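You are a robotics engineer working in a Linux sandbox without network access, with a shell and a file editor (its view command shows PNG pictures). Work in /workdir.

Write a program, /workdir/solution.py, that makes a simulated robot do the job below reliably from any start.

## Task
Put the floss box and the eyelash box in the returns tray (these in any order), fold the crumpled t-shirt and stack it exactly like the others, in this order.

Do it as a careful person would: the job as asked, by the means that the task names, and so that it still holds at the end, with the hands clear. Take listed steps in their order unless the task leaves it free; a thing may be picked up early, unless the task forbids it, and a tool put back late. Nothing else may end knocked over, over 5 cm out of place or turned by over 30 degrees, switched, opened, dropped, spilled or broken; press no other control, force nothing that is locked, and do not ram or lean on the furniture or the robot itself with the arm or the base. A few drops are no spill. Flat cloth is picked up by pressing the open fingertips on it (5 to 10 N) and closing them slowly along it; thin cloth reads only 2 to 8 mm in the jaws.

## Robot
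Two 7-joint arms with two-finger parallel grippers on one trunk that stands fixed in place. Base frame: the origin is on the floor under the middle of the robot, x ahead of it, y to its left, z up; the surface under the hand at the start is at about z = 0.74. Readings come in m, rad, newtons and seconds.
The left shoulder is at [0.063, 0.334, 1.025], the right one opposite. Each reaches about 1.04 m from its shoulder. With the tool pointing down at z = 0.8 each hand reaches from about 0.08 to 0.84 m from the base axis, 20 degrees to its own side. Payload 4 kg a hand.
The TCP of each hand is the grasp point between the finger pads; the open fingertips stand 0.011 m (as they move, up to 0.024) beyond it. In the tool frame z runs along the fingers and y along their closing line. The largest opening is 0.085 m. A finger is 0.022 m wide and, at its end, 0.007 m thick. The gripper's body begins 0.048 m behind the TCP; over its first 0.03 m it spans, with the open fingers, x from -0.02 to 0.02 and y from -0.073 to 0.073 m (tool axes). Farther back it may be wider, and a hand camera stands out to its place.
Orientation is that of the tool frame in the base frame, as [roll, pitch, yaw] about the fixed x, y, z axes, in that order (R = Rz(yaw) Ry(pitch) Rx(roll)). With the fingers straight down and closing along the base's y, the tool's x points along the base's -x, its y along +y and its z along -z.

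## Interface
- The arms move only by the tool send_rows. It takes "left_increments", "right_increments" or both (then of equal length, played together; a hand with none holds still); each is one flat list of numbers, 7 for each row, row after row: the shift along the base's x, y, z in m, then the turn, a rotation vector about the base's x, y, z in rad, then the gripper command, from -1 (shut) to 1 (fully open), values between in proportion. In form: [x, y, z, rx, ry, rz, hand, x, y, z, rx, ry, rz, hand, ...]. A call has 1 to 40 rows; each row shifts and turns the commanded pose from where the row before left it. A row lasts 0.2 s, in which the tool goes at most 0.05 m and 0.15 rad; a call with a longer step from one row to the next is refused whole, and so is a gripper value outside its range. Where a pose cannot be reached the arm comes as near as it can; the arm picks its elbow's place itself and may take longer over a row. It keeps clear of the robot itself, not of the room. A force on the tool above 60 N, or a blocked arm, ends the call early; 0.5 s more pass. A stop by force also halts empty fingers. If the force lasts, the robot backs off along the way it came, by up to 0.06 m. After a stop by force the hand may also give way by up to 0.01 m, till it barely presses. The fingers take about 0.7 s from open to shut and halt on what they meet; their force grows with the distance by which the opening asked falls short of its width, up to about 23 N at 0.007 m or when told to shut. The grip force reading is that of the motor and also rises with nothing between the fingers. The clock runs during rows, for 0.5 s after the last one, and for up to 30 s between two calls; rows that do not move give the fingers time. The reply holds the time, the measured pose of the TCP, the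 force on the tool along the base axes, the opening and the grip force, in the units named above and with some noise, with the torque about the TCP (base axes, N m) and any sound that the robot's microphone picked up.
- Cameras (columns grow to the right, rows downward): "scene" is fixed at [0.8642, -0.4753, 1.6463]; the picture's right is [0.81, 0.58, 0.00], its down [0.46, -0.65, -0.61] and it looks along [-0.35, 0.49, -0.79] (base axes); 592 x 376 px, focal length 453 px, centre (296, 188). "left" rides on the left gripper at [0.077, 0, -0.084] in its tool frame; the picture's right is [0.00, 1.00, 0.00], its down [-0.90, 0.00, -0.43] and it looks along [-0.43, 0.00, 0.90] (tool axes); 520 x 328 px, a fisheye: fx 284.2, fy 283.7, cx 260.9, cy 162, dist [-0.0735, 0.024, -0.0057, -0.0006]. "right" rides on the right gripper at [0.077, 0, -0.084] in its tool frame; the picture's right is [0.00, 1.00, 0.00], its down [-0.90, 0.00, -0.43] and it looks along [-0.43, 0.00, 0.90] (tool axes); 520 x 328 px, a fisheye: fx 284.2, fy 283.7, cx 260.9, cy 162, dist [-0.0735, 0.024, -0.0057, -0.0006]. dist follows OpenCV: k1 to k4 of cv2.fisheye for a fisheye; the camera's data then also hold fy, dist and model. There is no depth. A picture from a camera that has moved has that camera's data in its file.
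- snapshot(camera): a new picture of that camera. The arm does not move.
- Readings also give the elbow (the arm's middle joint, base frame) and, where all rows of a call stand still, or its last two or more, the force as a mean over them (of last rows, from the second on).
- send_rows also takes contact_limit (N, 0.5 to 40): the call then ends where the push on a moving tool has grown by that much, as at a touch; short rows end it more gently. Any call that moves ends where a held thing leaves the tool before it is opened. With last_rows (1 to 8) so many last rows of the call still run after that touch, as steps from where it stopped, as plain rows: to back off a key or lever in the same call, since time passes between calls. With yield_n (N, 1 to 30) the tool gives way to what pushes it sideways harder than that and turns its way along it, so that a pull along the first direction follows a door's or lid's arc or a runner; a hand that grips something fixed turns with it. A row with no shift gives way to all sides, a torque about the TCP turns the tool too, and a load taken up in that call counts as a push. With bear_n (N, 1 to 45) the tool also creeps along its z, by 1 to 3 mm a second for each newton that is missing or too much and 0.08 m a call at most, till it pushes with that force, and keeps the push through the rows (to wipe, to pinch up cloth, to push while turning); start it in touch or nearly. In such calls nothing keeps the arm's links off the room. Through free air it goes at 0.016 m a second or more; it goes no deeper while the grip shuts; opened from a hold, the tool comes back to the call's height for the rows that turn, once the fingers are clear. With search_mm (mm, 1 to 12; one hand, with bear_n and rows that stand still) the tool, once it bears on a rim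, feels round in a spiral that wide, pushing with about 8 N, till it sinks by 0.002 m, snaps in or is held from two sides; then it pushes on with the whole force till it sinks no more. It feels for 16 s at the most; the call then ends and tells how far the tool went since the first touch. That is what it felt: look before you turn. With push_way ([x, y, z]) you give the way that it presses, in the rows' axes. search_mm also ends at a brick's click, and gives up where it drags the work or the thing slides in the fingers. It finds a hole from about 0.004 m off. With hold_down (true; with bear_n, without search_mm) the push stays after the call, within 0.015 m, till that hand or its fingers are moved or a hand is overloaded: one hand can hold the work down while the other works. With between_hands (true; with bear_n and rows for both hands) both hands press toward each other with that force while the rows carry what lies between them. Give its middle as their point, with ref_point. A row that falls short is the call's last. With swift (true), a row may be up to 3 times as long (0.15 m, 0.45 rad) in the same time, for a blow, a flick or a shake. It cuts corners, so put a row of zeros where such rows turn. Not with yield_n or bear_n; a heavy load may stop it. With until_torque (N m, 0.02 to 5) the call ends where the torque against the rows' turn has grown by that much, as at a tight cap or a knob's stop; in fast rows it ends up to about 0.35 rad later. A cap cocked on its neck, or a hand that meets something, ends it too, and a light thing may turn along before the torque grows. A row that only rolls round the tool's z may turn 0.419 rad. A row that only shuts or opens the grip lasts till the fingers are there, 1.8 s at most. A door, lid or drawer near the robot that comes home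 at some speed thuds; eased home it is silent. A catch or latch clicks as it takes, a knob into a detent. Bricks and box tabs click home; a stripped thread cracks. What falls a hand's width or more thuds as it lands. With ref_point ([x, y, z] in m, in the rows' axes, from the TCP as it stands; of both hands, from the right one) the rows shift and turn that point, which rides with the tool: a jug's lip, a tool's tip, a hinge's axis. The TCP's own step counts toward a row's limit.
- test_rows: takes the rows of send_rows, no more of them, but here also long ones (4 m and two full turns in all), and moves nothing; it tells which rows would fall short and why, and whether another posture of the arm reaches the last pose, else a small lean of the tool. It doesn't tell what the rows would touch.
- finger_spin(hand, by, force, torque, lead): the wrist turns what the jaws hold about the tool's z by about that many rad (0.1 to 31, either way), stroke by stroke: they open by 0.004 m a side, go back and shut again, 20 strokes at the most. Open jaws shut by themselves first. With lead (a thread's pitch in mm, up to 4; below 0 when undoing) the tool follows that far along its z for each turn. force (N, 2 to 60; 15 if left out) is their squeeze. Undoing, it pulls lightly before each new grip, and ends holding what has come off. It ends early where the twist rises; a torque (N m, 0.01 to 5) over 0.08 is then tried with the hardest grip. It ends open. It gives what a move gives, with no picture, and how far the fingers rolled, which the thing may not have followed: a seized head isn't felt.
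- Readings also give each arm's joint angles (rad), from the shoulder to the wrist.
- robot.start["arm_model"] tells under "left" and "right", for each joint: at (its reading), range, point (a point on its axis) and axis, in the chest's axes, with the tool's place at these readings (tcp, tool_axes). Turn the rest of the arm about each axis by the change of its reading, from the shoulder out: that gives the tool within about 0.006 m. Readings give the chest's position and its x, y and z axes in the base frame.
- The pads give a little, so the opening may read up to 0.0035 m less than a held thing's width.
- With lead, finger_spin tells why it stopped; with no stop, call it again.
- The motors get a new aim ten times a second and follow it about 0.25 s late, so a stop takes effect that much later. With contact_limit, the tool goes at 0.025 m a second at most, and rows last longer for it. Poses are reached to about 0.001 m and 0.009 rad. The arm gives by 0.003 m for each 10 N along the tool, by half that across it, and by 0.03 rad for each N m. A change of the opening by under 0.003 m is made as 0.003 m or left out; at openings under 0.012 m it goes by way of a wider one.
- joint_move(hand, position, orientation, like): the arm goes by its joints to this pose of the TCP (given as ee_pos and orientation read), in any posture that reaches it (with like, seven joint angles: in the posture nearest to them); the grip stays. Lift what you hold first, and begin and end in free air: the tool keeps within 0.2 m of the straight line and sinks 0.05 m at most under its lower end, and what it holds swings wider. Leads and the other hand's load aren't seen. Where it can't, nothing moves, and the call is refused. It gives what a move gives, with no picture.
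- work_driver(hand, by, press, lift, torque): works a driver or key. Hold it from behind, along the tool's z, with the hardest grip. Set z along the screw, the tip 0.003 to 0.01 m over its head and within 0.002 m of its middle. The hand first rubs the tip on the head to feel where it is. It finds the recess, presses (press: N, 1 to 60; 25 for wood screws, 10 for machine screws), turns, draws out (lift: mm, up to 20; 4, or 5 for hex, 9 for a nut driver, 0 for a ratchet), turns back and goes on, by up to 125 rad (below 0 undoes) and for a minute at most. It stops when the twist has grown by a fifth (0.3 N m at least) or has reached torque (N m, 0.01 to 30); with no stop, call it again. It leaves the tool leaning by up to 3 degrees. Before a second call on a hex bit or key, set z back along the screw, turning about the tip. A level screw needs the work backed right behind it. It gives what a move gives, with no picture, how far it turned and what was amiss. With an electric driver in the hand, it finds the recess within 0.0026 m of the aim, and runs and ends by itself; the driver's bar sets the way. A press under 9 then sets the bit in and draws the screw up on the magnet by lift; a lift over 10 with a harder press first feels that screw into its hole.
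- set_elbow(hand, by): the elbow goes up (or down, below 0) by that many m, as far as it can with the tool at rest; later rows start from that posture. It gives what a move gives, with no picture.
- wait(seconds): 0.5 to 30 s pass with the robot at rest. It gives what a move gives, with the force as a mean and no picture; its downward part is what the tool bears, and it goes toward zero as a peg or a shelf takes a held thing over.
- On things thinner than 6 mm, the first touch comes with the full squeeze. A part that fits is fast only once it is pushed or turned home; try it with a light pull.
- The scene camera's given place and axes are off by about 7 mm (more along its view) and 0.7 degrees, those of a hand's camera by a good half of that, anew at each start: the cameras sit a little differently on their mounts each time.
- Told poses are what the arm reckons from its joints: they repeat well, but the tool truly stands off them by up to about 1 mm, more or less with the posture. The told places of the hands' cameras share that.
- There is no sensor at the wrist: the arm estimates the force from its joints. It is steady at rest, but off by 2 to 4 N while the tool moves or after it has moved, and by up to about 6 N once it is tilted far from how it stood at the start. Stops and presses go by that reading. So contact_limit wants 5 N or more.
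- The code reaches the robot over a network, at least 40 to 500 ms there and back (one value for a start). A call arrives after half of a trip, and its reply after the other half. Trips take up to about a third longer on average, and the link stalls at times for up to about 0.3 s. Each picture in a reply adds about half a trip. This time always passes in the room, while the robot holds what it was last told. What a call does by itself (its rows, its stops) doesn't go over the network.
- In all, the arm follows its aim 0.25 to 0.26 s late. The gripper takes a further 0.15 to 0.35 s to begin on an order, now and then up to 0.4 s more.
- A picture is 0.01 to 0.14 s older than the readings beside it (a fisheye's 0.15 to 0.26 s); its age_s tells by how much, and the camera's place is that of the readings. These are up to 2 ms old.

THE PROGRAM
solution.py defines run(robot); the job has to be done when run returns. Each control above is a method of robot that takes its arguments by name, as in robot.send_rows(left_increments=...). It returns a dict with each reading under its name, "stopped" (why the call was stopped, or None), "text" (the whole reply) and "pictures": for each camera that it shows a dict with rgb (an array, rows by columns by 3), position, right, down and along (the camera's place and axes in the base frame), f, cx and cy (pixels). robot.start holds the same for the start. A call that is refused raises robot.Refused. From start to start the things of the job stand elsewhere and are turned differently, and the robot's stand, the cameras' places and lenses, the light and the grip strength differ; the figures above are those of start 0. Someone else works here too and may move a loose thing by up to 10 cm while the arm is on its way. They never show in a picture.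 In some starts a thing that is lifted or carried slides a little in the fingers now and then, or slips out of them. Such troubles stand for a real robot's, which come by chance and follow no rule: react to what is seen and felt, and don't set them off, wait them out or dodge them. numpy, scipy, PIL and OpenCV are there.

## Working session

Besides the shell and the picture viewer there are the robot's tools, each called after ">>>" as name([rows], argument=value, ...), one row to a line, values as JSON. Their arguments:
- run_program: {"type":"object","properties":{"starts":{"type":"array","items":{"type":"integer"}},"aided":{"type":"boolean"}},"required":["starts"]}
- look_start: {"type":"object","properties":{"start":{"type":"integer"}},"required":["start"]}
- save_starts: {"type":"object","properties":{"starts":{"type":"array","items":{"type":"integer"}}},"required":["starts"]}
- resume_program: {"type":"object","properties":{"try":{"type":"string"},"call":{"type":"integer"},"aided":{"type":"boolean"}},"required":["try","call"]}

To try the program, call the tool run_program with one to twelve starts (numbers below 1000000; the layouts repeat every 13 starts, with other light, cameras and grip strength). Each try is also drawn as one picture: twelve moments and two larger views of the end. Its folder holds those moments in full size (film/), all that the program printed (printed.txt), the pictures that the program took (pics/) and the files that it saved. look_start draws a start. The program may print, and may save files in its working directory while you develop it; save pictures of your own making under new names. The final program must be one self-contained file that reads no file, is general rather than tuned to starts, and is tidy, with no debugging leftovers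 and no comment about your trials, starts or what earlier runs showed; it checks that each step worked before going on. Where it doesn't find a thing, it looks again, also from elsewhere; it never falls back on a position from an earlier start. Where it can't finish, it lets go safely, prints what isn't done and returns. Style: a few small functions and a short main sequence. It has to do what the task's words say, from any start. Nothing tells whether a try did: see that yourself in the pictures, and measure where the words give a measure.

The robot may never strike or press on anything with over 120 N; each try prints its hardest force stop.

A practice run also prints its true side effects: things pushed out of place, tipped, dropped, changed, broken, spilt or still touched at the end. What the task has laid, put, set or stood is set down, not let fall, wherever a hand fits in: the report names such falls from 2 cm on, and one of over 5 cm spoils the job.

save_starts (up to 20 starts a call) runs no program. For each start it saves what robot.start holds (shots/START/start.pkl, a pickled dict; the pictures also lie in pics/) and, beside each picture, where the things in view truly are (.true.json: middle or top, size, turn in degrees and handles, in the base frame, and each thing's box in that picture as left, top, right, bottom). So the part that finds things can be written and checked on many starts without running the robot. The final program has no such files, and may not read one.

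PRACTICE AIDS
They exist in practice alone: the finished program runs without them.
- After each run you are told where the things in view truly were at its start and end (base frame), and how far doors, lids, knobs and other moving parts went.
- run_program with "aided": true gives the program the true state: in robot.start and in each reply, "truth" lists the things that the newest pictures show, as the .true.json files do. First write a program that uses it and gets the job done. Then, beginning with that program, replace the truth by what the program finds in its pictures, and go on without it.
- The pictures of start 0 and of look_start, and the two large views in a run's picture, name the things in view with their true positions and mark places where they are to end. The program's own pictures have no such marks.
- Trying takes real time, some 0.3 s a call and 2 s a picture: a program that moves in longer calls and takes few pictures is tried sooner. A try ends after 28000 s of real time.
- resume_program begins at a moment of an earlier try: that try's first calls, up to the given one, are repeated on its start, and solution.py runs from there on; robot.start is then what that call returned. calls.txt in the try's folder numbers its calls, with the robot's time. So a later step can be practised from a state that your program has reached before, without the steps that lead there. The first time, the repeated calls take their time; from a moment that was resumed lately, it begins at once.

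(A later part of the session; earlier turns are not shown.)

```bash
cd /workdir; for f in runs/0[345]*/log.txt; do grep -n -B1 'left the tool' $f | grep -v '^--' | cut -c1-110 | tr '\n' '|' | sed "s#^#$f #" ; grep -q 'left the tool' $f && echo; done; echo; cat runs/04[0-9]_*/printed.txt runs/05*/printed.txt | cut -c1-110 | sort | uniq -c | sort -rn | head -20; ls -d runs/04[0-9]_* runs/05* | wc -l; grep -l missed runs/04[789]*/log.txt runs/05*/log.txt
```

```text
runs/036_start27/log.txt 140-[196 319s] tips [[0.49, 0.154], [0.508, -0.146]] -4.5663683331258085 {'left': (array([0.501, 0.15 ]), arra|141:[199 325s] ! send_rows stopped in row 1 (right hand): the held thing left the tool; the commanded pose is |
runs/036_start31/log.txt 184-[230 459s] hold {'left': (0.0017, [-1.9, 3.9, 5.8], 38.0), 'right': (0.0048, [2.2, 2.5, 11.0], 37.6)}|185:[231 462s] ! send_rows stopped in row 7 (left hand): the held thing left the tool; the commanded pose is n|
runs/046_start457/log.txt 27-[56 92s] box 0.0449 7.7|28:[57 93s] ! send_rows stopped in row 6 (left hand): the held thing left the tool; the commanded pose is now |
runs/046_start465/log.txt 51-[83 173s] missed ['right']|52:[84 174s] ! send_rows stopped in row 1 (right hand): the held thing left the tool; the commanded pose is no|
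runs/050_start641/log.txt 12-[24 44s] box 0.0497 10.2|13:[25 46s] ! send_rows stopped in row 7 (right hand): the held thing left the tool; the commanded pose is now|
runs/050_start658/log.txt 12-[24 42s] box 0.0496 9.8|13:[25 44s] ! send_rows stopped in row 7 (right hand): the held thing left the tool; the commanded pose is now|
runs/051_start725/log.txt 12-[24 49s] box 0.0495 7.7|13:[25 52s] ! send_rows stopped in row 7 (right hand): the held thing left the tool; the commanded pose is now|
runs/051_start738/log.txt 12-[24 49s] box 0.0495 7.4|13:[25 51s] ! send_rows stopped in row 7 (right hand): the held thing left the tool; the commanded pose is now|
runs/052_start797/log.txt 52-[82 159s] missed ['right']|53:[83 161s] ! send_rows stopped in row 1 (right hand): the held thing left the tool; the commanded pose is no|

     13 Trying again: the eyelash box is not in the fingers
      4 Trying again: the floss box is not in the fingers
      4 Trying again: a move was stopped: stopped in row 7 (right hand): the held thing left the tool; the commanded p
      2 Trying again: the fingers did not get round the floss box
      2 Trying again: the fingers did not get round the eyelash box
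      2 Trying again: a move was stopped: stopped in row 1 (right hand): the held thing left the tool; the commanded p
      1 {'at': [0.63722, 0.52273, 1.2322, 1.56137, -0.49742, 1.41197, -2.50909], 'range': [[-3.05433, 3.05433], [-2.19
      1 [ 7.66044443e-01 -6.42787610e-01  5.55111512e-17]
      1 Trying again: the shirt does not lie flat
      1 Trying again: a side of the shirt did not fold
      1 Trying again: a move was stopped: stopped in row 6 (left hand): the held thing left the tool; the commanded po
      1 Trying again: a move was stopped: stopped in row 3 (left hand): the arm was blocked (hand on the other arm); t
      1 Not done: t-shirt folded and stacked (the shirt does not lie square on the pile)
      1 Not done: t-shirt folded and stacked (the shirt did not get onto the pile)
      1 Not done: t-shirt folded and stacked (a hand did not reach its place)
      1 Not done: eyelash box into the tray, floss box into the tray, t-shirt folded and stacked (the returns tray is 
      1 9 0.09 0.0 19 every row is in reach
      1 8 0.056 0.024 18 every row is in reach
      1 7 0.09 0.0 19 every row is in reach
      1 6 0.09 0.0 18 every row is in reach
124
runs/052_start797/log.txt
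```

```bash
cd /workdir && cmp solution.py dev/sol_053.py && echo same && wc solution.py && cat dev/judge.py && cat dev/necks.txt | tail -30 && ls
```

```text
same
  967  5286 43356 solution.py
"""judge.py RUN: last top view of each unaided try in the true frame of the pile; necks from dev/necks.txt"""
import sys,glob,numpy as np,cv2
sys.path.insert(0,'/workdir/dev'); from prog import *; from exp import PILE; import sheet
N={int(l.split()[0]):[float(x) for x in l.split()[1:]] for l in open('/workdir/dev/necks.txt') if l.strip()}
C=[]
for r in sys.argv[1:]:
  for d in sorted(glob.glob(f'/workdir/runs/{r}_*')):
    k=int(d.split('start')[1]); G=sheet.groups(d); last=G[-1]; h=last['f_'].split('_')[-1][:-4]
    v=View(last,mount_error([p for p in G if p['f_'].endswith(h+'.png')][:4])); n=N.get(k,[0,0]); p=n[2:] or PILE[k%13]
    pile=Frame(p[:2],p[2],(.229,.189)); c=v.flat(.82); o=outlines((cloth(c)>.55)&(pile.gap(GRID)<.06))[0]; l=1000*pile.local(o); lo,hi=l.min(0),l.max(0)
    neck=1000*pile.local(n[:2]); sz=hi-lo
    E=[edge_of(o,pile,sd,np.arange(-.1,.085,.004))*1000 for sd in (1,-1)]; hull=area(cv2.convexHull(o.astype(np.float32))[:,0])/np.prod(rectangle(o).size-RES)
    print(f'{k} L{k%13:<2d} {h[0]} size {sz[0]:.0f}x{sz[1]:.0f} ({sz[0]-229:+.0f},{sz[1]-189:+.0f}) edges collar {hi[0]-114.5:+.0f} fold {-lo[0]-114.5:+.0f} left {hi[1]-94.5:+.0f} right {-lo[1]-94.5:+.0f} neck {neck[0]:.0f},{neck[1]:.0f} off own middle {neck[1]-(lo[1]+hi[1])/2:.0f} hull {hull:.2f} out {[round(e.max()-np.median(e)) for e in E]} W fold/mid/shoulder {[round((E[0]+E[1])[i]) for i in (3,22,41)]}')
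    g=np.stack(np.mgrid[0.15:-0.15:300j,0.135:-0.135:270j],-1)@pile.axes+pile.origin; m=((g-ORIGIN)/RES)[...,::-1].astype(np.float32)
    im=np.clip(np.nan_to_num(cv2.remap(np.ascontiguousarray(c[...,2::-1]),m,None,cv2.INTER_CUBIC))*160,0,255).astype(np.uint8)
    cv2.rectangle(im,(135-94,150-114),(135+94,150+114),(255,0,0),1); cv2.putText(im,f'{k} L{k%13}',(2,14),0,.5,(255,0,0),1); C.append(im)
C+=[C[0]*0]*(-len(C)%6); cv2.imwrite('/workdir/tmp/z.png',np.vstack([np.hstack(C[i:i+6]) for i in range(0,len(C),6)]))
832 0.903 -0.302
833 0.911 -0.375
834 0.946 -0.224
835 0.978 -0.283
836 0.943 -0.375
837 0.902 -0.355
838 0.912 -0.295 0.802 -0.3 -7
839 0.923 -0.313
840 0.952 -0.313
841 0.926 -0.209
842 0.851 -0.419
843 0.897 -0.374
dev
pics
runs
shots
solution.py
start0
tmp
```

```bash
cd /workdir && sed -n 1,420p solution.py
```

```text
"""Put two boxes in the returns tray, then fold the crumpled t-shirt and stack it on the pile.

The shirt is hung out twice to get it flat and face up, and its sides are laid under it. The strip is
lifted at its middle and laid on the pile with the chest on top. Lengths are in m, angles in degrees.
"""
from collections import namedtuple
from contextlib import contextmanager, suppress
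from functools import partial
from itertools import combinations, permutations, product

import cv2
import numpy as np
from scipy.spatial.transform import Rotation

SIDE = {"left": 1, "right": -1}
OTHER = {"left": "right", "right": "left"}
TABLE = 0.74
OPEN = 0.085
UP = np.array([0.0, 0.0, 1.0])
REACH = 0.712  # from shoulder to wrist
CAMERA, SIGHT = np.array([0.077, 0, -0.084]), np.array([-0.423, 0, 0.906])  # in the tool's axes
FINGERS = [*product((-0.011, 0.011), (-0.037, 0.037), [0.02]),
           *product((-0.02, 0.02), np.linspace(-0.065, 0.065, 5), [-0.035])]

RES = 0.002
ORIGIN = np.array([0.40, -0.70])
GRID = ORIGIN + RES * np.stack(np.mgrid[:360, :700], -1)

# Half the outline of the spread shirt: along it from the hem, and across from its middle.
HALF_SHIRT = np.array([(0, 0.16), (-0.26, 0.16), (-0.235, 0.205), (-0.335, 0.255), (-0.40, 0.135), (-0.445, 0.055)])
HALF_WIDTH, LENGTH = HALF_SHIRT[0, 1], -HALF_SHIRT[-1, 0]
# The line of its neck and shoulder: across from the middle, and along from the collar's point.
COLLAR = ([0, 0.028, 0.044, 0.051, 0.135], [-0.015, -0.013, -0.003, 0, -0.047])
TOUCH_DOWN = 0.056  # how far beyond the pile's middle the hands are as the hanging collar meets it

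Pose = namedtuple("Pose", "position turn opening")
Block = namedtuple("Block", "name colour size")


class Trouble(Exception):
    """A step did not work."""


# ---------------------------------------------------------------- geometry

def heading(yaw):
    return np.array([np.cos(np.radians(yaw)), np.sin(np.radians(yaw))])


def bearing(vector):
    return np.degrees(np.arctan2(vector[1], vector[0]))


def wrap(angle, period=360.0):
    return (angle + period / 2) % period - period / 2


def distance(a, b):
    return np.linalg.norm(np.subtract(a, b), axis=-1)


def share(value, low, high):
    return np.clip((value - low) / (high - low), 0, 1)


class Frame:
    """A place on the table with a heading; s runs along the heading and t to its left."""

    def __init__(self, origin, yaw, size=None):
        self.origin, self.yaw, self.size = np.array(origin[:2], float), yaw, size
        self.axes = np.array([heading(yaw), heading(yaw + 90)])

    def at(self, s, t, *z):
        return np.append(self.origin + np.array([s, t]) @ self.axes, z)

    def local(self, points):
        return (np.asarray(points)[..., :2] - self.origin) @ self.axes.T

    def gap(self, points):
        """How far points lie outside the frame's rectangle."""
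        return (abs(self.local(points)) - np.array(self.size[:2]) / 2).max(-1)


def rectangle(points):
    """The smallest rectangle round the points, heading along its long side, away from the robot."""
    centre, size, angle = cv2.minAreaRect((points * 1000).astype(np.float32))
    yaw = angle if size[0] >= size[1] else angle + 90
    return Frame(np.array(centre) / 1000, wrap(yaw, 180), np.sort(size)[::-1] / 1000 + RES)


def area(outline):
    return cv2.contourArea(outline.astype(np.float32))


def squareness(outline):
    return area(outline) / np.prod(rectangle(outline).size)


def turned(turn, axis, angle):
    return Rotation.from_rotvec(np.radians(angle) * np.asarray(axis)) * turn


def tool(yaw, lean=0.0, toward=None):
    """Fingers down with the camera toward yaw, then leant so that they point toward a heading."""
    upright = Rotation.from_euler("xz", [180, yaw], degrees=True)
    return turned(upright, [*heading((yaw if toward is None else toward) - 90), 0], lean)


def tips_at(point, turn, opening=0.0):
    """The pose that has the fingertips round a point, with their lowest corner at its height."""
    axes = turn.as_matrix()
    beyond = np.sqrt(0.057 ** 2 - (opening / 2 - 0.0055) ** 2) - 0.0325
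    rise = 0.011 * abs(axes[2, 0]) + (opening / 2 + 0.007) * abs(axes[2, 1])
    return Pose(np.asarray(point) - beyond * axes[:, 2] + rise * UP, turn, opening)


def shifted(pose, by):
    return pose._replace(position=pose.position + by)


def shoulder(hand):
    return np.array([0.063, SIDE[hand] * 0.334, 1.025])


def nearer_hand(spot):
    return "left" if spot[1] > 0 else "right"


def wrist_from_shoulder(hand, pose):
    return pose.position - 0.31 * pose.turn.as_matrix()[:, 2] - shoulder(hand)


def in_reach(hand, pose):
    return np.linalg.norm(wrist_from_shoulder(hand, pose)) < REACH


def within_reach(hand, pose):
    """The pose drawn level toward the shoulder as far as the arm needs."""
    *out, up = wrist_from_shoulder(hand, pose)
    excess = max(0, np.hypot(*out) - np.sqrt(REACH ** 2 - up ** 2))
    return shifted(pose, [*-excess * heading(bearing(out)), 0])


def looking(hand, spot):
    """The pose from which a hand's camera looks down on a spot as steeply as the arm allows."""
    outward = bearing(spot - shoulder(hand)[:2])
    for turn in (tool(0, 25), tool(outward, 35), tool(outward, 45), tool(outward, 55)):
        pose = Pose(np.array([*spot, TABLE]) - turn.apply(CAMERA + 0.47 * SIGHT), turn, OPEN)
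        if in_reach(hand, pose):
            break
    return within_reach(hand, pose)


def resting(hand, clear_of=0.0):
    """The pose in which a hand waits on its own side, clear of a y where the other works."""
    return looking(hand, [0.654, SIDE[hand] * np.clip(0.33 + SIDE[hand] * clear_of, 0.33, 0.65)])


# ---------------------------------------------------------------- arms

def grip_command(opening):
    return np.clip(2 * opening / OPEN - 1, -1, 1)


class Arms:
    """Moves the hands through poses; a step is a dict from hand to Pose."""

    def __init__(self, robot):
        self.robot, self.state = robot, dict(robot.start)
        self.opening = {hand: OPEN for hand in SIDE}

    def pose(self, hand):
        turn = Rotation.from_euler("xyz", self.state[hand + "_orientation"])
        return Pose(np.array(self.state[hand + "_ee_pos"]), turn, self.opening[hand])

    def width(self, hand):
        return self.state[hand + "_grip_width"]

    def rows(self, steps, speed):
        now = {hand: self.pose(hand) for step in steps for hand in step}
        rows = {hand: [] for hand in now}
        for step in steps:
            goal = {**now, **step}
            shifts = {hand: goal[hand].position - now[hand].position for hand in now}
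            turns = {hand: (goal[hand].turn * now[hand].turn.inv()).as_rotvec() for hand in now}
            longest, widest = (max(map(np.linalg.norm, moves.values())) for moves in (shifts, turns))
            count = 1 + int(max(longest / (0.2 * speed), widest / 0.145))
            for hand in now:
                for opening in np.linspace(now[hand].opening, goal[hand].opening, count + 1)[1:]:
                    rows[hand].append([*shifts[hand] / count, *turns[hand] / count, grip_command(opening)])
            now = goal
        return {hand + "_increments": np.array(rows[hand]) for hand in now}, now

    def send(self, rows, **options):
        reply = self.robot.send_rows(**{key: np.ravel(part).tolist() for key, part in rows.items()}, **options)
        self.state.update(reply)
        return reply["stopped"]

    def go(self, *steps, speed=0.24, **options):
        """Goes through the steps; returns whether a contact limit ended the move."""
        for _ in range(2):
            rows, goal = self.rows(steps, speed)
            self.opening.update({hand: pose.opening for hand, pose in goal.items()})
            for first in range(0, max(map(len, rows.values())), 40):
                stopped = self.send({key: part[first:first + 40] for key, part in rows.items()}, **options)
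                if stopped and "contact_limit" in options:
                    return True
                if stopped:
                    raise Trouble(f"a move was stopped: {stopped}")
            if all(distance(self.pose(hand).position, pose.position) < 0.012 for hand, pose in goal.items()):
                return False
            steps = (goal, goal)
        raise Trouble("a hand did not reach its place")

    def grip(self, hands, opening):
        self.opening.update({hand: opening for hand in hands})
        self.send({hand + "_increments": [0] * 6 + [grip_command(opening)] for hand in hands})

    def rise(self, hands, by):
        self.go({hand: within_reach(hand, shifted(self.pose(hand), by * UP)) for hand in hands})

    def unfold(self):
        """Brings both arms into the posture that reaches over the table."""
        for hand in SIDE:
            pose = resting(hand)
            self.state.update(self.robot.joint_move(
                hand=hand, position=pose.position.tolist(), orientation=pose.turn.as_euler("xyz").tolist(),
                like=[0, 0.6, 0, 1.3, 0, 1.2, 0]))


def let_go(arms):
    """Lowers whatever the hands hold onto what lies below, opens them and lifts them clear."""
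    holding = [hand for hand in SIDE if arms.width(hand) > arms.opening[hand] + 0.0008]
    lower = {hand: shifted(arms.pose(hand), (TABLE + 0.03 - arms.pose(hand).position[2]) * UP) for hand in holding}
    with suppress(Trouble, arms.robot.Refused):
        if holding:
            arms.go(lower, contact_limit=8)
    for hand in SIDE:
        with suppress(Trouble, arms.robot.Refused):
            arms.grip([hand], min(OPEN, arms.width(hand) + 0.025))
            arms.rise([hand], max(0, 0.95 - arms.pose(hand).position[2]))


@contextmanager
def attempt(arms):
    """A step that may fail and be tried anew."""
    try:
        yield
    except Trouble as trouble:
        print("Trying again:", trouble)
        let_go(arms)


# ---------------------------------------------------------------- seeing

class View:
    """A picture that can be laid flat on any level plane."""

    def __init__(self, picture, mount=np.zeros(3)):
        self.picture = picture
        self.axes = np.array([picture[key] for key in ("right", "down", "along")], float)
        self.position = np.array(picture["position"]) + mount @ self.axes
        self.colours = cv2.GaussianBlur(picture["rgb"].astype(np.float32), (0, 0), 0.6)
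        if picture.get("model") == "fisheye":
            v, u = np.indices(self.colours.shape[:2])
            u, v = abs(u - picture["cx"]), v - picture["cy"]
            fingers = (u > 82) & (v > np.maximum(36, 0.9 * u - 105))
            self.colours[fingers | (np.hypot(u, v) > 270)] = np.nan
        seen = self.flat(TABLE)[GRID[..., 0] > 0.52]
        seen = seen[np.isfinite(seen[:, 0])]
        green = seen @ [-1, 2, -1]
        table = np.median(seen[green >= np.percentile(green, 70)], 0)
        self.colours = np.dstack([self.colours / table, share(self.colours[..., 1], 250, 240)]).astype(np.float32)

    def flat(self, z):
        """Over GRID at height z: red, green and blue as shares of the table's, and 1 where not burnt out."""
        rays = (np.dstack([GRID, np.full(GRID.shape[:2], z)]) - self.position) @ self.axes.T
        off = np.hypot(rays[..., 0], rays[..., 1]) + 1e-9
        angle = np.minimum(np.arctan2(off, rays[..., 2]), 1.4)
        lens = self.picture
        fisheye = lens.get("model") == "fisheye"
        radius = angle * np.polyval([*lens["dist"][::-1], 1], angle ** 2) if fisheye else np.tan(angle)
        pixels = rays[..., :2] * (lens["f"] * radius / off)[..., None] + [lens["cx"], lens["cy"]]
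        return cv2.remap(self.colours, pixels.astype(np.float32), None, cv2.INTER_LINEAR, borderValue=(np.nan,) * 4)


def mount_error(pictures):
    """How far a hand's camera sits off its told place, from where it sees the open fingertips."""
    light = np.max([cv2.GaussianBlur(p["rgb"].max(2).astype(np.float32), (0, 0), 0.8) for p in pictures], 0)
    marks = []
    for window in (light[185:262, 135:205], light[185:262, 315:385][:, ::-1]):
        dark = window < np.percentile(window, [3, 70]) @ [0.7, 0.3]
        marks += [np.argmax(dark.sum(1) > 2), 70 - np.argmax(dark.sum(0)[::-1] > 2)]
    left_top, left_in, right_top, right_in = marks
    pixels = np.array([right_in - left_in + 1, 50 - left_top - right_top, 64 - left_in - right_in])
    error = pixels * [0.00027, 0.0003, 0.0005]
    return error if abs(error).max() < 0.011 and abs(left_top - right_top) < 6 else np.zeros(3)


def whiteness(picture):
    return np.mean(picture["rgb"][20:230, 100:420].min(2) > 245)


class Eyes:
    """Takes views with the hands' cameras."""

    def __init__(self, arms):
        self.arms, self.burnt = arms, dict.fromkeys(SIDE, 0)
        taken = {hand: [arms.robot.start["pictures"][hand]] for hand in SIDE}
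        for x, y in ((0.654, 0.33), (0.77, 0.33), (0.72, 0.14)):
            self.aim({hand: (x, side * y) for hand, side in SIDE.items()})
            for hand in SIDE:
                taken[hand].append(self.picture(hand))
        self.mount = {hand: mount_error(taken[hand]) for hand in SIDE}
        self.first = [View(picture, self.mount[hand]) for hand in self.good for picture in taken[hand]]

    @property
    def good(self):
        """The hands whose pictures have not stayed burnt out, or else the better one."""
        return [hand for hand in SIDE if self.burnt[hand] <= max(0.04, min(self.burnt.values()))]

    def aim(self, spots):
        step = {hand: looking(hand, spot) for hand, spot in spots.items()}
        for hand in set(SIDE) - set(step):
            step[hand] = resting(hand, step[OTHER[hand]].position[1])
        self.arms.go(step, step)

    def picture(self, hand):
        """A picture, taken anew a few times while part of it is burnt out."""
        taken = []
        while len(taken) < 6 and all(whiteness(picture) > 0.015 for picture in taken):
            taken.append(self.arms.robot.snapshot(camera=hand)["pictures"][hand])
        best = min(taken, key=whiteness)
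        self.burnt[hand] = max(self.burnt[hand], whiteness(best))
        return best

    def view(self, hand):
        return View(self.picture(hand), self.mount[hand])

    def from_above(self, spot):
        """One view from over a spot, or from as near to it as a working camera gets."""
        hand = max(self.good, key=lambda hand: SIDE[hand] * spot[1])
        self.aim({hand: (np.clip(spot[0], 0.56, 0.8), spot[1])})
        view = self.view(hand)
        return view if hand in self.good else self.from_above(spot)

    def from_both_sides(self, x, y):
        if len(self.good) == 2:
            self.aim({hand: (x, y + side * 0.14) for hand, side in SIDE.items()})
            views = [self.view(hand) for hand in SIDE]
            if len(self.good) == 2:
                return views
        return [self.from_above((x, y + side * 0.1)) for side in SIDE.values()]


def pinkness(c):
    return c[..., 3] * ((c[..., 0] + c[..., 2]) / 2 - c[..., 1]) / np.sqrt(c[..., :3].mean(-1) + 0.05)


def cloth(c):
    """About 1 on the shirts and 0 on the table."""
    pink = pinkness(c)
    return pink / np.percentile(np.append(pink[pink > 0.17], 0.3), 60)


def teal(c):
    return share((c[..., 1] - c[..., 0]) / (c[..., 1] + 0.1), 0.05, 0.2)


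def orange(c):
    return share((np.minimum(c[..., 0] - 0.1, c[..., 1]) - c[..., 2]) / (c[..., 1] + 0.1), 0.04, 0.18)


def grey(c):
    return share(pinkness(c), 0.03, 0.08) * share(pinkness(c), 0.22, 0.17) * share(c[..., 1], 1.05, 0.95)


def glare(c):
    """A glossy lid that the light has turned white."""
    tint = np.hypot(c[..., 0] - c[..., 1], c[..., 2] - c[..., 1]) / (c[..., 1] + 0.1)
    return share(tint, 0.05, 0.11) * share(c[..., 1], 0.95, 1.05) * share(pinkness(c), 0.25, 0.2)


FLOSS = Block("floss box", teal, (0.08, 0.045, 0.024))
EYELASH = Block("eyelash box", orange, (0.085, 0.05, 0.02))
TRAY = Block("returns tray", grey, (0.19, 0.13, 0.04))


def fit_block(views, block, allowed, glossy=False):
    """How well the block's outline fits at its best allowed place (up to 1), and that place."""
    def evidence(view):
        levels = [view.flat(TABLE + z) for z in (0.004, block.size[2])]
        return np.min([np.maximum(block.colour(c), glossy * glare(c)) for c in levels], 0)

    seen = np.nan_to_num(np.fmax.reduce([evidence(view) for view in views]), nan=0.5).astype(np.float32)
    half = int(0.7 * block.size[0] / RES) + 5
    cells = RES * np.stack(np.mgrid[-half:half + 1, -half:half + 1], -1)

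    def fit_at(yaw):
        gap = Frame((0, 0), yaw, block.size).gap(cells)
        inside = share(gap, RES / 2, -RES / 2) * (gap > -0.016)
        outside = share(gap, -RES / 2, RES / 2) * (gap < 0.008)
        fit = allowed * cv2.filter2D(seen, -1, inside / inside.sum() - outside / outside.sum())
        return fit.max(), yaw, np.unravel_index(fit.argmax(), fit.shape)

    rough = max(map(fit_at, range(0, 180, 10)))[1]
    fit, yaw, cell = max(map(fit_at, range(rough - 6, rough + 7)))
    return fit, Frame(GRID[cell], wrap(yaw, 180), block.size)


def merged(views, score, z):
    """A score over GRID, taken mostly from the view that looks most steeply down on each place."""
    total, weights = 0, 1e-9
    for view in views:
        colours = view.flat(z)
        weight = np.nan_to_num(colours[..., 3] + 0.03) / (0.1 + distance(GRID, view.position[:2])) ** 4
        total, weights = total + weight * np.nan_to_num(score(colours)), weights + weight
    return total / weights
```

```bash
cd /workdir && sed -n 420,700p solution.py
```

```text
def outlines(mask):
    """The outlines of a mask's larger patches, as points on the table, the largest first."""
    kernel = np.ones((3, 3), np.uint8)
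    mask = cv2.morphologyEx(cv2.morphologyEx(mask.astype(np.uint8), cv2.MORPH_CLOSE, kernel), cv2.MORPH_OPEN, kernel)
    found = [ORIGIN + RES * c[:, 0, ::-1] for c in cv2.findContours(mask, cv2.RETR_EXTERNAL, cv2.CHAIN_APPROX_NONE)[0]]
    return sorted((outline for outline in found if area(outline) > 0.015), key=area, reverse=True)


def table_edge(views):
    """The x of the table's near edge."""
    light = merged(views, lambda c: c[..., 1], TABLE)[:90, abs(GRID[0, :, 1]) < 0.25]
    return GRID[np.argmax(np.median(light, 1) > 0.7), 0, 0]


def squarest_cloth(eyes):
    """The middle of the patch of cloth that is most like a rectangle."""
    views = eyes.first
    for _ in range(3):
        found = outlines(merged(views, cloth, TABLE + 0.05) > 0.55)
        if found and max(map(squareness, found)) > 0.62:
            return rectangle(max(found, key=squareness)).origin
        views = [eyes.from_above((0.78, y)) for y in (0.35, 0, -0.35)]
    raise Trouble("the pile is not to be seen")


def find_pile(eyes, near=None, top=None):
    """The top of the pile, heading toward its collar; its size is length, width and height."""
    if near is None:
        near = squarest_cloth(eyes)
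    for by in ((0, 0), (-0.04, 0.05), (0, -0.08)):
        spot = np.add(near, by)
        above = eyes.from_above(spot)
        z = top or level_of(near, above, eyes.from_above(spot * (1, 0.5) - (0.04, 0))) + 0.005
        for outline in outlines(cloth(above.flat(z - 0.009)) > 0.55):
            pile = rectangle(outline)
            if distance(pile.origin, near) < 0.13 and squareness(outline) > 0.85:
                along = pile.local(outline)[:, 0]
                ends = [np.median(end * along[end * along > 0.35 * pile.size[0]]) for end in (1, -1)]
                return Frame(pile.origin, pile.yaw + 180 * (ends[0] > ends[1]), (*pile.size, z - TABLE))
    raise Trouble("the pile is not to be seen")


def level_of(spot, first, second):
    """The height at which two views agree best about the cloth round a spot."""
    def mismatch(z):
        return np.nanmean(abs(cloth(first.flat(z)) - cloth(second.flat(z)))[distance(GRID, spot) < 0.09])

    return min(np.arange(TABLE + 0.01, TABLE + 0.14, 0.003), key=mismatch)


def feel_top(arms, pile):
    """The height of the pile's top, felt with the fingertips."""
    hand = nearer_hand(pile.origin)
    seen = tips_at(pile.at(-0.07, 0, TABLE + pile.size[2]), tool(0, 25))
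    arms.go({hand: shifted(seen, 0.1 * UP), OTHER[hand]: resting(OTHER[hand])}, {hand: shifted(seen, 0.025 * UP)})
    touched = arms.go({hand: shifted(seen, -0.02 * UP)}, contact_limit=6)
    error = arms.pose(hand).position[2] - seen.position[2]
    arms.rise([hand], 0.1)
    return TABLE + pile.size[2] + touched * error


class Table:
    """Where things were last seen, and the lane between tray and pile in which the shirt is folded."""

    def __init__(self, eyes):
        self.eyes, self.places, self.shirt_centre = eyes, {}, None
        self.edge = table_edge([view for view in eyes.first if view.axes[2, 2] < -0.97])
        for block in (TRAY, FLOSS, EYELASH):
            if not self.spot(block, eyes.first):
                self.find(block)
        self.pile = find_pile(eyes)
        self.middle = self.lane(HALF_SHIRT * (-1, 1))

    def spot(self, block, views, nearby=False, least=0.4):
        """Notes where the views show a block, if they do; nearby keeps to its last place."""
        allowed = (GRID[..., 0] > self.edge) & (abs(GRID[..., 1]) < 0.56)
        if nearby:
            allowed &= distance(GRID, self.places[block].origin) < 0.125
        for other in set(self.places) - {block, TRAY} if block is not TRAY else ():
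            allowed &= self.places[other].gap(GRID) > 0.005
        fit, place = fit_block(views, block, allowed, glossy=nearby and block is not TRAY)
        if fit > least:
            self.places[block] = place
        return fit > least

    def find(self, block):
        """Looks for a block round its last place, and then all over the table."""
        steps = ((-0.06, 0), (-0.1, 0.12), (-0.1, -0.12), (0.08, 0))
        round_it = [self.places[block].origin + by for by in steps if block in self.places]
        all_over = [(x, y) for x in (0.56, 0.78) for y in (0.35, 0.1, -0.1, -0.35)]
        for spots, nearby, least in ((round_it, True, 0.55), (all_over, False, 0.4)):
            if any(self.spot(block, [self.eyes.from_above(spot)], nearby, least) for spot in spots):
                return
        raise Trouble(f"the {block.name} is not to be seen")

    def lane(self, half):
        """The y at which a shape, given by its left half from the table's edge on, has the most room."""
        half = np.vstack([np.linspace(a, b, 10) for a, b in zip(half, half[1:])])
        shape = np.vstack([half, half * (1, -1)])
        return max(np.arange(-0.15, 0.15, 0.005),
                   key=lambda y: min(self.room(shape + (self.edge, y)).min(), 0.045) - 0.2 * abs(y))

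    def room(self, points):
        """How far points lie from both tray and pile."""
        return np.minimum(self.places[TRAY].gap(points), self.pile.gap(points))

    def height(self, spot):
        """The height of what stands under a hand at that spot."""
        return TABLE + max(thing.size[2] * (thing.gap(spot) < 0.055) for thing in (self.places[TRAY], self.pile))

    def shirt(self, z=TABLE + 0.006):
        """The outline of the loose shirt."""
        for x, by in ((0.69, 0), (0.62, 0.05), (0.76, -0.05)):
            views = self.eyes.from_both_sides(x, self.middle + by)
            found = outlines((merged(views, cloth, z) > 0.55) & (self.pile.gap(GRID) > 0.008))
            if found:
                self.shirt_centre = found[0].mean(0)
                return found[0]
        raise Trouble("the shirt is not to be seen")


# ---------------------------------------------------------------- the boxes

def box_grasp(place, lean, opening):
    grasp = tips_at([*place.origin, TABLE + 0.003], tool(wrap(place.yaw + 50, 180) - 50, lean), place.size[1])
    return grasp._replace(opening=opening)


def pick_box(arms, table, box):
    """Grips a box with the left hand, or with the right where only that reaches; returns the hand."""
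    left_reaches = in_reach("left", shifted(box_grasp(table.places[box], 20, OPEN), 0.08 * UP))
    hand, lean = ("left", 20) if left_reaches else ("right", 0)
    for _ in range(3):
        place, aside = table.places[box], {OTHER[hand]: resting(OTHER[hand])}
        grasp = box_grasp(place, lean, OPEN)
        above, hover = ({hand: within_reach(hand, shifted(grasp, z * UP)), **aside} for z in (0.18, 0.08))
        arms.go(above, hover, hover)
        if hand in table.eyes.good and not table.spot(box, [table.eyes.view(hand)], nearby=True):
            raise Trouble(f"the {box.name} has gone from under the hand")
        now = table.places[box]
        if distance(now.origin, place.origin) < 0.015 and abs(wrap(now.yaw - place.yaw, 180)) < 10:
            break
    off = max((0, -0.008, 0.008), key=lambda t: min(0.003, *table.room([now.at(0, t + 0.055), now.at(0, t - 0.055)])))
    grasp = box_grasp(Frame(now.at(0, off), now.yaw, box.size), lean, box.size[1] + 0.026)
    arms.go({hand: shifted(grasp, 0.03 * UP)})
    if arms.go({hand: grasp}, contact_limit=10):
        raise Trouble(f"the fingers did not get round the {box.name}")
    arms.grip([hand], box.size[1] - 0.0035)
    check_box(arms, hand, box)
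    return hand


def check_box(arms, hand, box):
    if not -0.002 < arms.width(hand) - box.size[1] < 0.004:
        raise Trouble(f"the {box.name} is not in the fingers")


def set_box(arms, table, hand, box, place, floor):
    """Carries the held box low over the table and sets it down on a floor."""
    lean = np.degrees(np.arccos(-arms.pose(hand).turn.as_matrix()[2, 2].clip(-1, 1)))
    down = tips_at([*place.origin, floor + 0.003], tool(place.yaw, lean), box.size[1])
    down = down._replace(opening=arms.opening[hand])
    arms.go({hand: shifted(arms.pose(hand), 0.053 * UP)}, {hand: shifted(down, (TABLE + 0.053 - floor) * UP)})
    check_box(arms, hand, box)
    table.places[box] = place
    arms.go({hand: down}, contact_limit=10)
    if arms.pose(hand).position[2] > down.position[2] + 0.015:
        raise Trouble(f"something is in the way under the {box.name}")
    arms.grip([hand], box.size[1] + 0.01)
    arms.rise([hand], 0.06)
    arms.rise([hand], 0.1)


def hand_over_place(table, box):
    """A free place near the edge that both hands reach."""
    shirt = max(outlines((merged(table.eyes.first, cloth, TABLE) > 0.55) & (table.pile.gap(GRID) > 0.05)), key=area)
    spots = [np.array([table.edge + x, y]) for x in (0.065, 0.09) for y in np.arange(-0.3, -0.1, 0.01)]

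    def room(spot):
        from_shirt = -cv2.pointPolygonTest(shirt.astype(np.float32), tuple(spot), True)
        return min(from_shirt, table.room(spot), 0.075) + 0.05 * spot[1]

    return Frame(max(spots, key=room), -55, box.size)


def return_box(arms, table, box, along, yaw):
    """Puts a box in the tray, so far along it and so turned."""
    for _ in range(8):
        table.find(TRAY)
        table.find(box)
        tray = table.places[TRAY]
        if tray.gap(table.places[box].origin) < -0.02:
            return
        with attempt(arms):
            hand = pick_box(arms, table, box)
            if hand == "left":
                place = Frame(tray.at(along, 0), wrap(tray.yaw + yaw + 5, 180) - 5, box.size)
                set_box(arms, table, hand, box, place, TABLE + 0.004)
            else:
                set_box(arms, table, hand, box, hand_over_place(table, box), TABLE)
    raise Trouble(f"the {box.name} did not get into the tray")


# ---------------------------------------------------------------- the shirt

def pinch(arms, table, grasps, opening, z=TABLE - 0.0005):
    """Presses the open fingertips on the cloth and shuts them; grasps go from hand to (spot, turn)."""
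    empty = list(grasps)
    for inward in (0, 0.006, 0.012):
        down = {}
        for hand in empty:
            spot, turn = grasps[hand]
            spot = spot + inward * heading(bearing(table.shirt_centre - spot))
            down[hand] = tips_at([*spot, z - inward / 10], turn, opening)
        arms.go({hand: shifted(pose, 0.06 * UP) for hand, pose in down.items()})
        arms.go(down, down, speed=0.1)
        arms.grip(empty, 0)
        empty = [hand for hand in empty if arms.width(hand) < 0.0008]
        if not empty:
            break
        arms.rise(empty, 0.03)
    check_hold(arms, grasps)


def check_hold(arms, hands):
    if min(arms.width(hand) for hand in hands) < 0.0008:
        raise Trouble("the cloth is not in the fingers")


def release(arms, hands, opening):
    arms.grip(hands, opening)
    arms.rise(hands, 0.07)


def hang(arms, table, middle, half_spans, way_up, way_down):
    """Lifts the pinched shirt, draws it taut from one half span toward another and lays it down.

    A point of a way gives the distance from the table's edge, the height and the hands' lean.
    """
    def abreast(half_span, out, z, lean):
        spots = {hand: np.array([table.edge + out, middle + side * half_span]) for hand, side in SIDE.items()}
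        return {hand: tips_at([*spot, max(z, table.height(spot) + 0.006)], tool(0, lean))
                for hand, spot in spots.items()}

    half_span, widest = min(half_spans), half_spans[1]
    arms.go(*(abreast(half_span, *point) for point in way_up), speed=0.2)
    if arms.go(abreast(widest, *way_up[-1]), contact_limit=8):
        widest = distance(*(arms.pose(hand).position for hand in SIDE)) / 2 - 0.004
    check_hold(arms, SIDE)
    arms.go(*(abreast(widest, *point) for point in way_down), speed=0.2)
    release(arms, SIDE, 0.03)


def tips_of(table, outline):
    """A tip of the shirt for each hand: its ends if it lies stretched out, or else the two handiest corners."""
    hull = cv2.convexHull(outline[table.room(outline) > 0.025].astype(np.float32))[:, 0].astype(float)
    if area(outline) > 0.07 or np.ptp(outline[:, 1]) > 0.44:
        return hull[hull[:, 1].argmax()], hull[hull[:, 1].argmin()]
    corners = max(combinations(hull, 3), key=lambda three: distance(three, np.roll(three, 1, 0)).sum())
    shoulders = [shoulder(hand)[:2] for hand in SIDE]
    return min(permutations(corners, 2), key=lambda two: (distance(*two) < 0.2, distance(two, shoulders).sum()))


def tip_grasp(table, hand, outline, tip, ahead):
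    """The spot and turn for pinching a tip, as square to it as reach and the things beside it allow."""
    inward = bearing(outline[distance(outline, tip) < 0.05].mean(0) - tip)
    wish = ahead + np.clip(wrap(inward - ahead), -55, 55)

    def cost(choice):
        inset, twist, lean = choice
        pose = tips_at([*tip + inset * heading(inward), TABLE], tool(wish + twist, lean), 0.06)
        cramped = max(0, 0.008 - table.room(pose.position + pose.turn.apply(FINGERS)).min())
        return not in_reach(hand, shifted(pose, 0.06 * UP)), 300 * cramped + 30 * inset + abs(twist) / 60 + lean / 45

    inset, twist, lean = min(product((0.012, 0.024, 0.036), range(-90, 91, 10), (0, 12, 25, 45)), key=cost)
    return tip + inset * heading(inward), tool(wish + twist, lean)


def hang_by_tips(arms, table, outline):
    """Lifts a crumpled shirt by two tips, lets it down past the table's edge and draws it onto the table."""
```

```bash
cd /workdir && sed -n 700,970p solution.py
```

```text
    """Lifts a crumpled shirt by two tips, lets it down past the table's edge and draws it onto the table."""
    tips = tips_of(table, outline)
    ahead = np.clip(wrap(bearing(tips[0] - tips[1]) - 98), -40, 40)
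    grasps = {hand: tip_grasp(table, hand, outline, tip, ahead) for hand, tip in zip(SIDE, tips)}
    pinch(arms, table, grasps, 0.06, TABLE)
    middle = table.lane(np.array([(0, HALF_WIDTH), (0.25, HALF_WIDTH)]))
    hang(arms, table, middle, (min(distance(*tips) / 2, 0.17), 0.22),
         [(0.15, 0.93, 10), (0.1, 1.13, 20), (-0.05, 1.13, 20)],
         [(-0.05, 0.97, 20), (0.14, 0.84, 25), (0.275, 0.83, 35), (0.3, 0.75, 35)])


def near_end(outline):
    """The frame at the middle of the shirt's near end, heading into the shirt, with its width as size."""
    corners = [outline[np.argmin(outline @ heading(-side * 40))] for side in SIDE.values()]
    rough = Frame(np.mean(corners, 0), bearing(corners[0] - corners[1]) - 90)
    body = rectangle(outline[rough.local(outline)[:, 0] < 0.14])
    end = Frame(body.origin, rough.yaw + wrap(body.yaw - rough.yaw, 90))
    s, t = end.local(outline).T
    sides = [np.median(t[(abs(s) < 0.05) & (side * t > 0)]) for side in SIDE.values()]
    return Frame(end.at(np.median(s[(s < 0) & (abs(t) < 0.06)]), np.mean(sides)), end.yaw, sides[0] - sides[1])


def hem_corners(outline, hem):
    """The left and right corners of the near end, in its frame."""
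    local = hem.local(outline)
    return np.array([local[np.argmax(local @ (-1, side))] for side in SIDE.values()])


def hem_shows(outline):
    hem = near_end(outline)
    corners = hem_corners(outline, hem)
    return area(outline) > 0.068 and -0.035 < hem.size / 2 - HALF_WIDTH < 0.02 and abs(corners[:, 1]).min() > 0.095


def hang_by_hem(arms, table, outline):
    """Lifts the shirt by its hem and lays it down again collar first, toward the robot."""
    hem = near_end(outline)
    corners = hem_corners(outline, hem)
    grasps = {hand: (hem.at(s + 0.011, t - SIDE[hand] * 0.01), tool(hem.yaw, 25))
              for hand, (s, t) in zip(SIDE, corners)}
    pinch(arms, table, grasps, 0.035)
    half_span = distance(*corners) / 2 - 0.012
    hang(arms, table, table.middle + corners[:, 1].mean(), (half_span, min(half_span + 0.02, HALF_WIDTH - 0.015)),
         [(0.175, 0.96, 35), (0.305, 1.22, 60), (0.465, 1.22, 80)],
         [(0.47, 1.19, 80), (0.435, 1.14, 72), (0.205, 0.9, 45), (0.065, 0.77, 28), (0.017, 0.747, 25)])


def spread_shirt(arms, table):
    """Gets the shirt's body to lie flat with its hem at the robot; returns its outline."""
    for count in range(8):
        outline = table.shirt()
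        hem = near_end(outline)
        with attempt(arms):
            if not hem_shows(outline):
                hang_by_tips(arms, table, outline)
            elif min(distance(collar_of(outline, hem, side), hem.origin) for side in SIDE.values()) < LENGTH - 0.04:
                hang_by_hem(arms, table, outline)
            elif hem.size < 2 * HALF_WIDTH - 0.025 and count < 3:
                hang_by_hem(arms, table, outline)
            else:
                return outline
    raise Trouble("the shirt does not lie flat")


def collar_of(outline, hem, side):
    """The middle of the line through the collar's two points, told by a side that is not yet folded."""
    s, t = hem.local(outline).T
    across = side * np.arange(-0.028, 0.081, 0.004)
    shape = np.interp(abs(across), *COLLAR)

    def misfit(middle):
        top = np.array([np.max(s[abs(t - middle - by) < 0.003], initial=0) for by in across]) - shape
        return np.std(top), np.mean(top), middle

    best = min(map(misfit, side * (hem.size / 2 - HALF_WIDTH) + np.arange(-0.04, 0.041, 0.002)))
    return hem.at(*best[1:])


def fold_side(arms, table, shirt, side, far, from_hem):
    """Pinches both ends of a fold line, lifts it till the side hangs free, and lays the side under the body."""
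    half = table.pile.size[1] / 2
    holds = {far: (shirt.size - 0.04, half - 0.026, 0.004, tool(shirt.yaw - SIDE[far] * 10, 48)),
             OTHER[far]: (from_hem, half - 0.003, -0.004, tool(shirt.yaw + SIDE[far] * 5, 25))}

    def line(inward, z):
        return {hand: tips_at(shirt.at(s + taut, side * (t - inward), TABLE + z), turn)
                for hand, (s, t, taut, turn) in holds.items()}

    arms.go({hand: pose._replace(opening=0.035) for hand, pose in line(0, 0.17).items()})
    pinch(arms, table, {hand: (shirt.at(s, side * t), turn) for hand, (s, t, _, turn) in holds.items()}, 0.035)
    arms.go(line(0.15, 0.18), speed=0.15)
    check_hold(arms, SIDE)
    arms.go(line(0.08, 0.06), line(0.003, 0.008), speed=0.12)
    release(arms, SIDE, 0.025)
    arms.go({far: Pose(shirt.at(0.27, SIDE[far] * 0.2, 0.98), arms.pose(far).turn, 0.025)})


def edge_of(outline, shirt, side, along):
    """How far the cloth reaches to one side at places along the shirt."""
    s, t = shirt.local(outline).T
    return np.array([np.max(side * t[abs(s - place) < 0.004], initial=0) for place in along])


def bulge(outline, hem, side):
    """How far anything sticks out of a folded side."""
    along = np.arange(0.008, 0.36, 0.008)
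    edge = edge_of(outline, hem, side, along)
    return np.max(edge - np.polyval(np.polyfit(along, edge, 1), along))


def strip_of(outline):
    """The frame at the collar's end of the strip, on its middle line."""
    rough = rectangle(outline)
    along = np.linspace(-0.15, 0.15, 16)
    left, right = (edge_of(outline, rough, side, along) for side in SIDE.values())
    slope, offset = np.polyfit(along, (left - right) / 2, 1)
    strip = Frame(rough.at(0, offset), rough.yaw + np.degrees(slope))
    return Frame(strip.at(strip.local(outline)[:, 0].max(), 0), strip.yaw)


def fold_sides(arms, table, outline):
    """Folds the flat shirt to a strip as wide as the pile; returns the strip."""
    hem = near_end(outline)
    middle = hem.origin
    far = nearer_hand(hem.at(LENGTH, 0))
    for side, width in ((SIDE["right"], HALF_WIDTH + table.pile.size[1] / 2), (SIDE["left"], table.pile.size[1])):
        spine = collar_of(outline, hem, side) - middle
        for from_hem in (0.014, 0.06, 0.014):
            with attempt(arms):
                fold_side(arms, table, Frame(middle, bearing(spine), np.hypot(*spine)), side, far, from_hem)
            outline = table.shirt(TABLE + 0.008)
            hem = near_end(outline)
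            if hem.size < width + 0.025 and bulge(outline, hem, side) < 0.005:
                break
        if not -0.07 < hem.size - width < 0.04:
            raise Trouble("a side of the shirt did not fold")
        middle = hem.at(0, side * (HALF_WIDTH - hem.size / 2))
    return strip_of(outline)


def astride(pile, line, roll):
    """Grasps on a line across the strip, leaning toward each other as far as reaching the pile asks."""
    near = nearer_hand(pile.origin)
    out = pile.origin - shoulder(OTHER[near])[:2]
    far_lean = np.clip(SIDE[near] * (bearing(out) - pile.yaw), 15, 55)
    holds = {near: (0.04, np.clip(72 - far_lean, 25, 50)),
             OTHER[near]: (0.045 + 0.013 * share(np.hypot(*out), 1.05, 1.08), far_lean)}
    axis = [*-line.axes[1], 0]
    return {hand: (line.at(0, SIDE[hand] * t), turned(tool(line.yaw - SIDE[hand] * 90, lean), axis, roll))
            for hand, (t, lean) in holds.items()}


def holding(grasps, z):
    return {hand: tips_at([*spot, z], turn) for hand, (spot, turn) in grasps.items()}


def over_pile(pile, s, z, roll=90):
    return holding(astride(pile, Frame(pile.at(s, 0), pile.yaw), roll), TABLE + pile.size[2] + z)


def shortfall(pile):
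    """How far the hands stay short of the place over which the collar is to touch down."""
    def reached(s):
        holds = [hold for z in (0.16, 0.215) for hold in over_pile(pile, s, z).items()]
        return all(np.linalg.norm(wrist_from_shoulder(*hold)) < REACH + 0.006 for hold in holds)

    return next((by for by in np.arange(0, 0.1, 0.002) if reached(TOUCH_DOWN - by)), 0.1)


def fold_in_half(arms, table, strip):
    """Pinches the strip a pile's length from the collar and lifts it till both halves hang together.

    For a pile at the end of the far arm's reach the crease is made a little shorter and askew.
    """
    pile, near = table.pile, nearer_hand(table.pile.origin)
    length = pile.size[0] + 0.012 - min(0.014, shortfall(pile) / 4)
    skew = SIDE[near] * 2.5 * share(distance(pile.origin, shoulder(OTHER[near])[:2]), 1.02, 1.05)

    def grasps(s, roll):
        return astride(pile, Frame(strip.at(s - length, 0), strip.yaw + skew), roll)

    pinch(arms, table, grasps(0, 0), 0.06)
    way_up = ((0.02, 0.08, 15), (0.09, 0.235, 45), (0.09, 0.3, 70))
    arms.go(*(holding(grasps(s, roll), TABLE + z) for s, z, roll in way_up), speed=0.15)
    check_hold(arms, SIDE)


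def lay_on_pile(arms, pile):
    """Lays the hanging shirt down collar first; a slight swing makes up for what the arms don't reach."""
    over = partial(over_pile, pile)
    ahead, swing = TOUCH_DOWN - shortfall(pile), min(2.5 * shortfall(pile), 0.07)
    arms.go(over(-0.06, 0.24, 85), over(min(ahead - swing, 0), 0.225, 88), over(ahead - swing, 0.215), speed=0.12)
    arms.robot.wait(seconds=1.5)
    check_hold(arms, SIDE)
    arms.go(over(ahead - swing / 2, 0.215), over(ahead, 0.2), over(ahead - 0.008, 0.152),
            over(0.018 - pile.size[0] / 2, 0.012, 65), speed=0.249)
    loose = {hand: shifted(arms.pose(hand), 0.008 * UP)._replace(opening=0.028) for hand in SIDE}
    arms.go(loose, loose, speed=0.02)
    way_out = [{hand: shifted(pose, pose.turn.apply([0, 0, -back]) + up * UP) for hand, pose in loose.items()}
               for back, up in ((0.05, 0), (0.11, 0.08))]
    arms.go(*way_out, speed=0.15)


def top_of(table):
    """The colours of the pile's new top, and its outline."""
    colours = table.eyes.from_above(table.pile.origin).flat(TABLE + table.pile.size[2] + 0.02)
    found = outlines((cloth(colours) > 0.55) & (table.pile.gap(GRID) < 0.06))
    if not found:
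        raise Trouble("the pile is not to be seen")
    return colours, found[0]


def square_up(arms, table):
    """Nudges in the shoulders where they overhang the pile, and pats the top flat."""
    pile, hand = table.pile, nearer_hand(table.pile.origin)
    half, outline = pile.size[1] / 2, top_of(table)[1]

    def at(s, t, z, opening=0.0):
        return {hand: tips_at(pile.at(s, t, TABLE + pile.size[2] + z), tool(pile.yaw, 55), opening)}

    arms.go({OTHER[hand]: resting(OTHER[hand])})
    for side, s in product(SIDE.values(), (0.085, 0.05)):
        if edge_of(outline, pile, side, [s]) > half + 0.008:
            beside, home = at(s, side * (half + 0.045), 0.008), at(s, side * (half - 0.004), 0.008)
            arms.go(at(s, side * (half + 0.045), 0.08), beside)
            arms.go(home, home, beside, speed=0.06)
            arms.rise([hand], 0.07)
    for s in (-0.09, -0.04, 0.01, 0.06):
        arms.go(*(at(s, 0, z, 0.06) for z in (0.072, 0.012, 0.012, 0.072)), speed=0.15)


def check_pile(table):
    """Compares the pile with what it was before the shirt came."""
    pile, (colours, outline) = table.pile, top_of(table)
    if pile.gap(outline).max() > 0.025 or area(outline) < 0.75 * np.prod(pile.size[:2]):
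        raise Trouble("the shirt does not lie square on the pile")
    if np.nanmean(orange(colours)[pile.gap(GRID) < 0]) < 0.015:
        raise Trouble("the shirt's print does not face up")


def fold_and_stack(arms, table):
    for _ in range(2):
        with attempt(arms):
            strip = fold_sides(arms, table, spread_shirt(arms, table))
            table.pile = find_pile(table.eyes, table.pile.origin, feel_top(arms, table.pile))
            fold_in_half(arms, table, strip)
            lay_on_pile(arms, table.pile)
            break
    else:
        raise Trouble("the shirt did not get onto the pile")
    square_up(arms, table)
    check_pile(table)


def run(robot):
    arms = Arms(robot)
    to_do = ["eyelash box into the tray", "floss box into the tray", "t-shirt folded and stacked"]
    try:
        arms.unfold()
        table = Table(Eyes(arms))
        return_box(arms, table, EYELASH, -0.04, -90)
        to_do.pop(0)
        return_box(arms, table, FLOSS, 0.039, 0)
        to_do.pop(0)
        fold_and_stack(arms, table)
    except (Trouble, robot.Refused) as trouble:
        print(f"Not done: {', '.join(to_do)} ({trouble})")
        let_go(arms)
```

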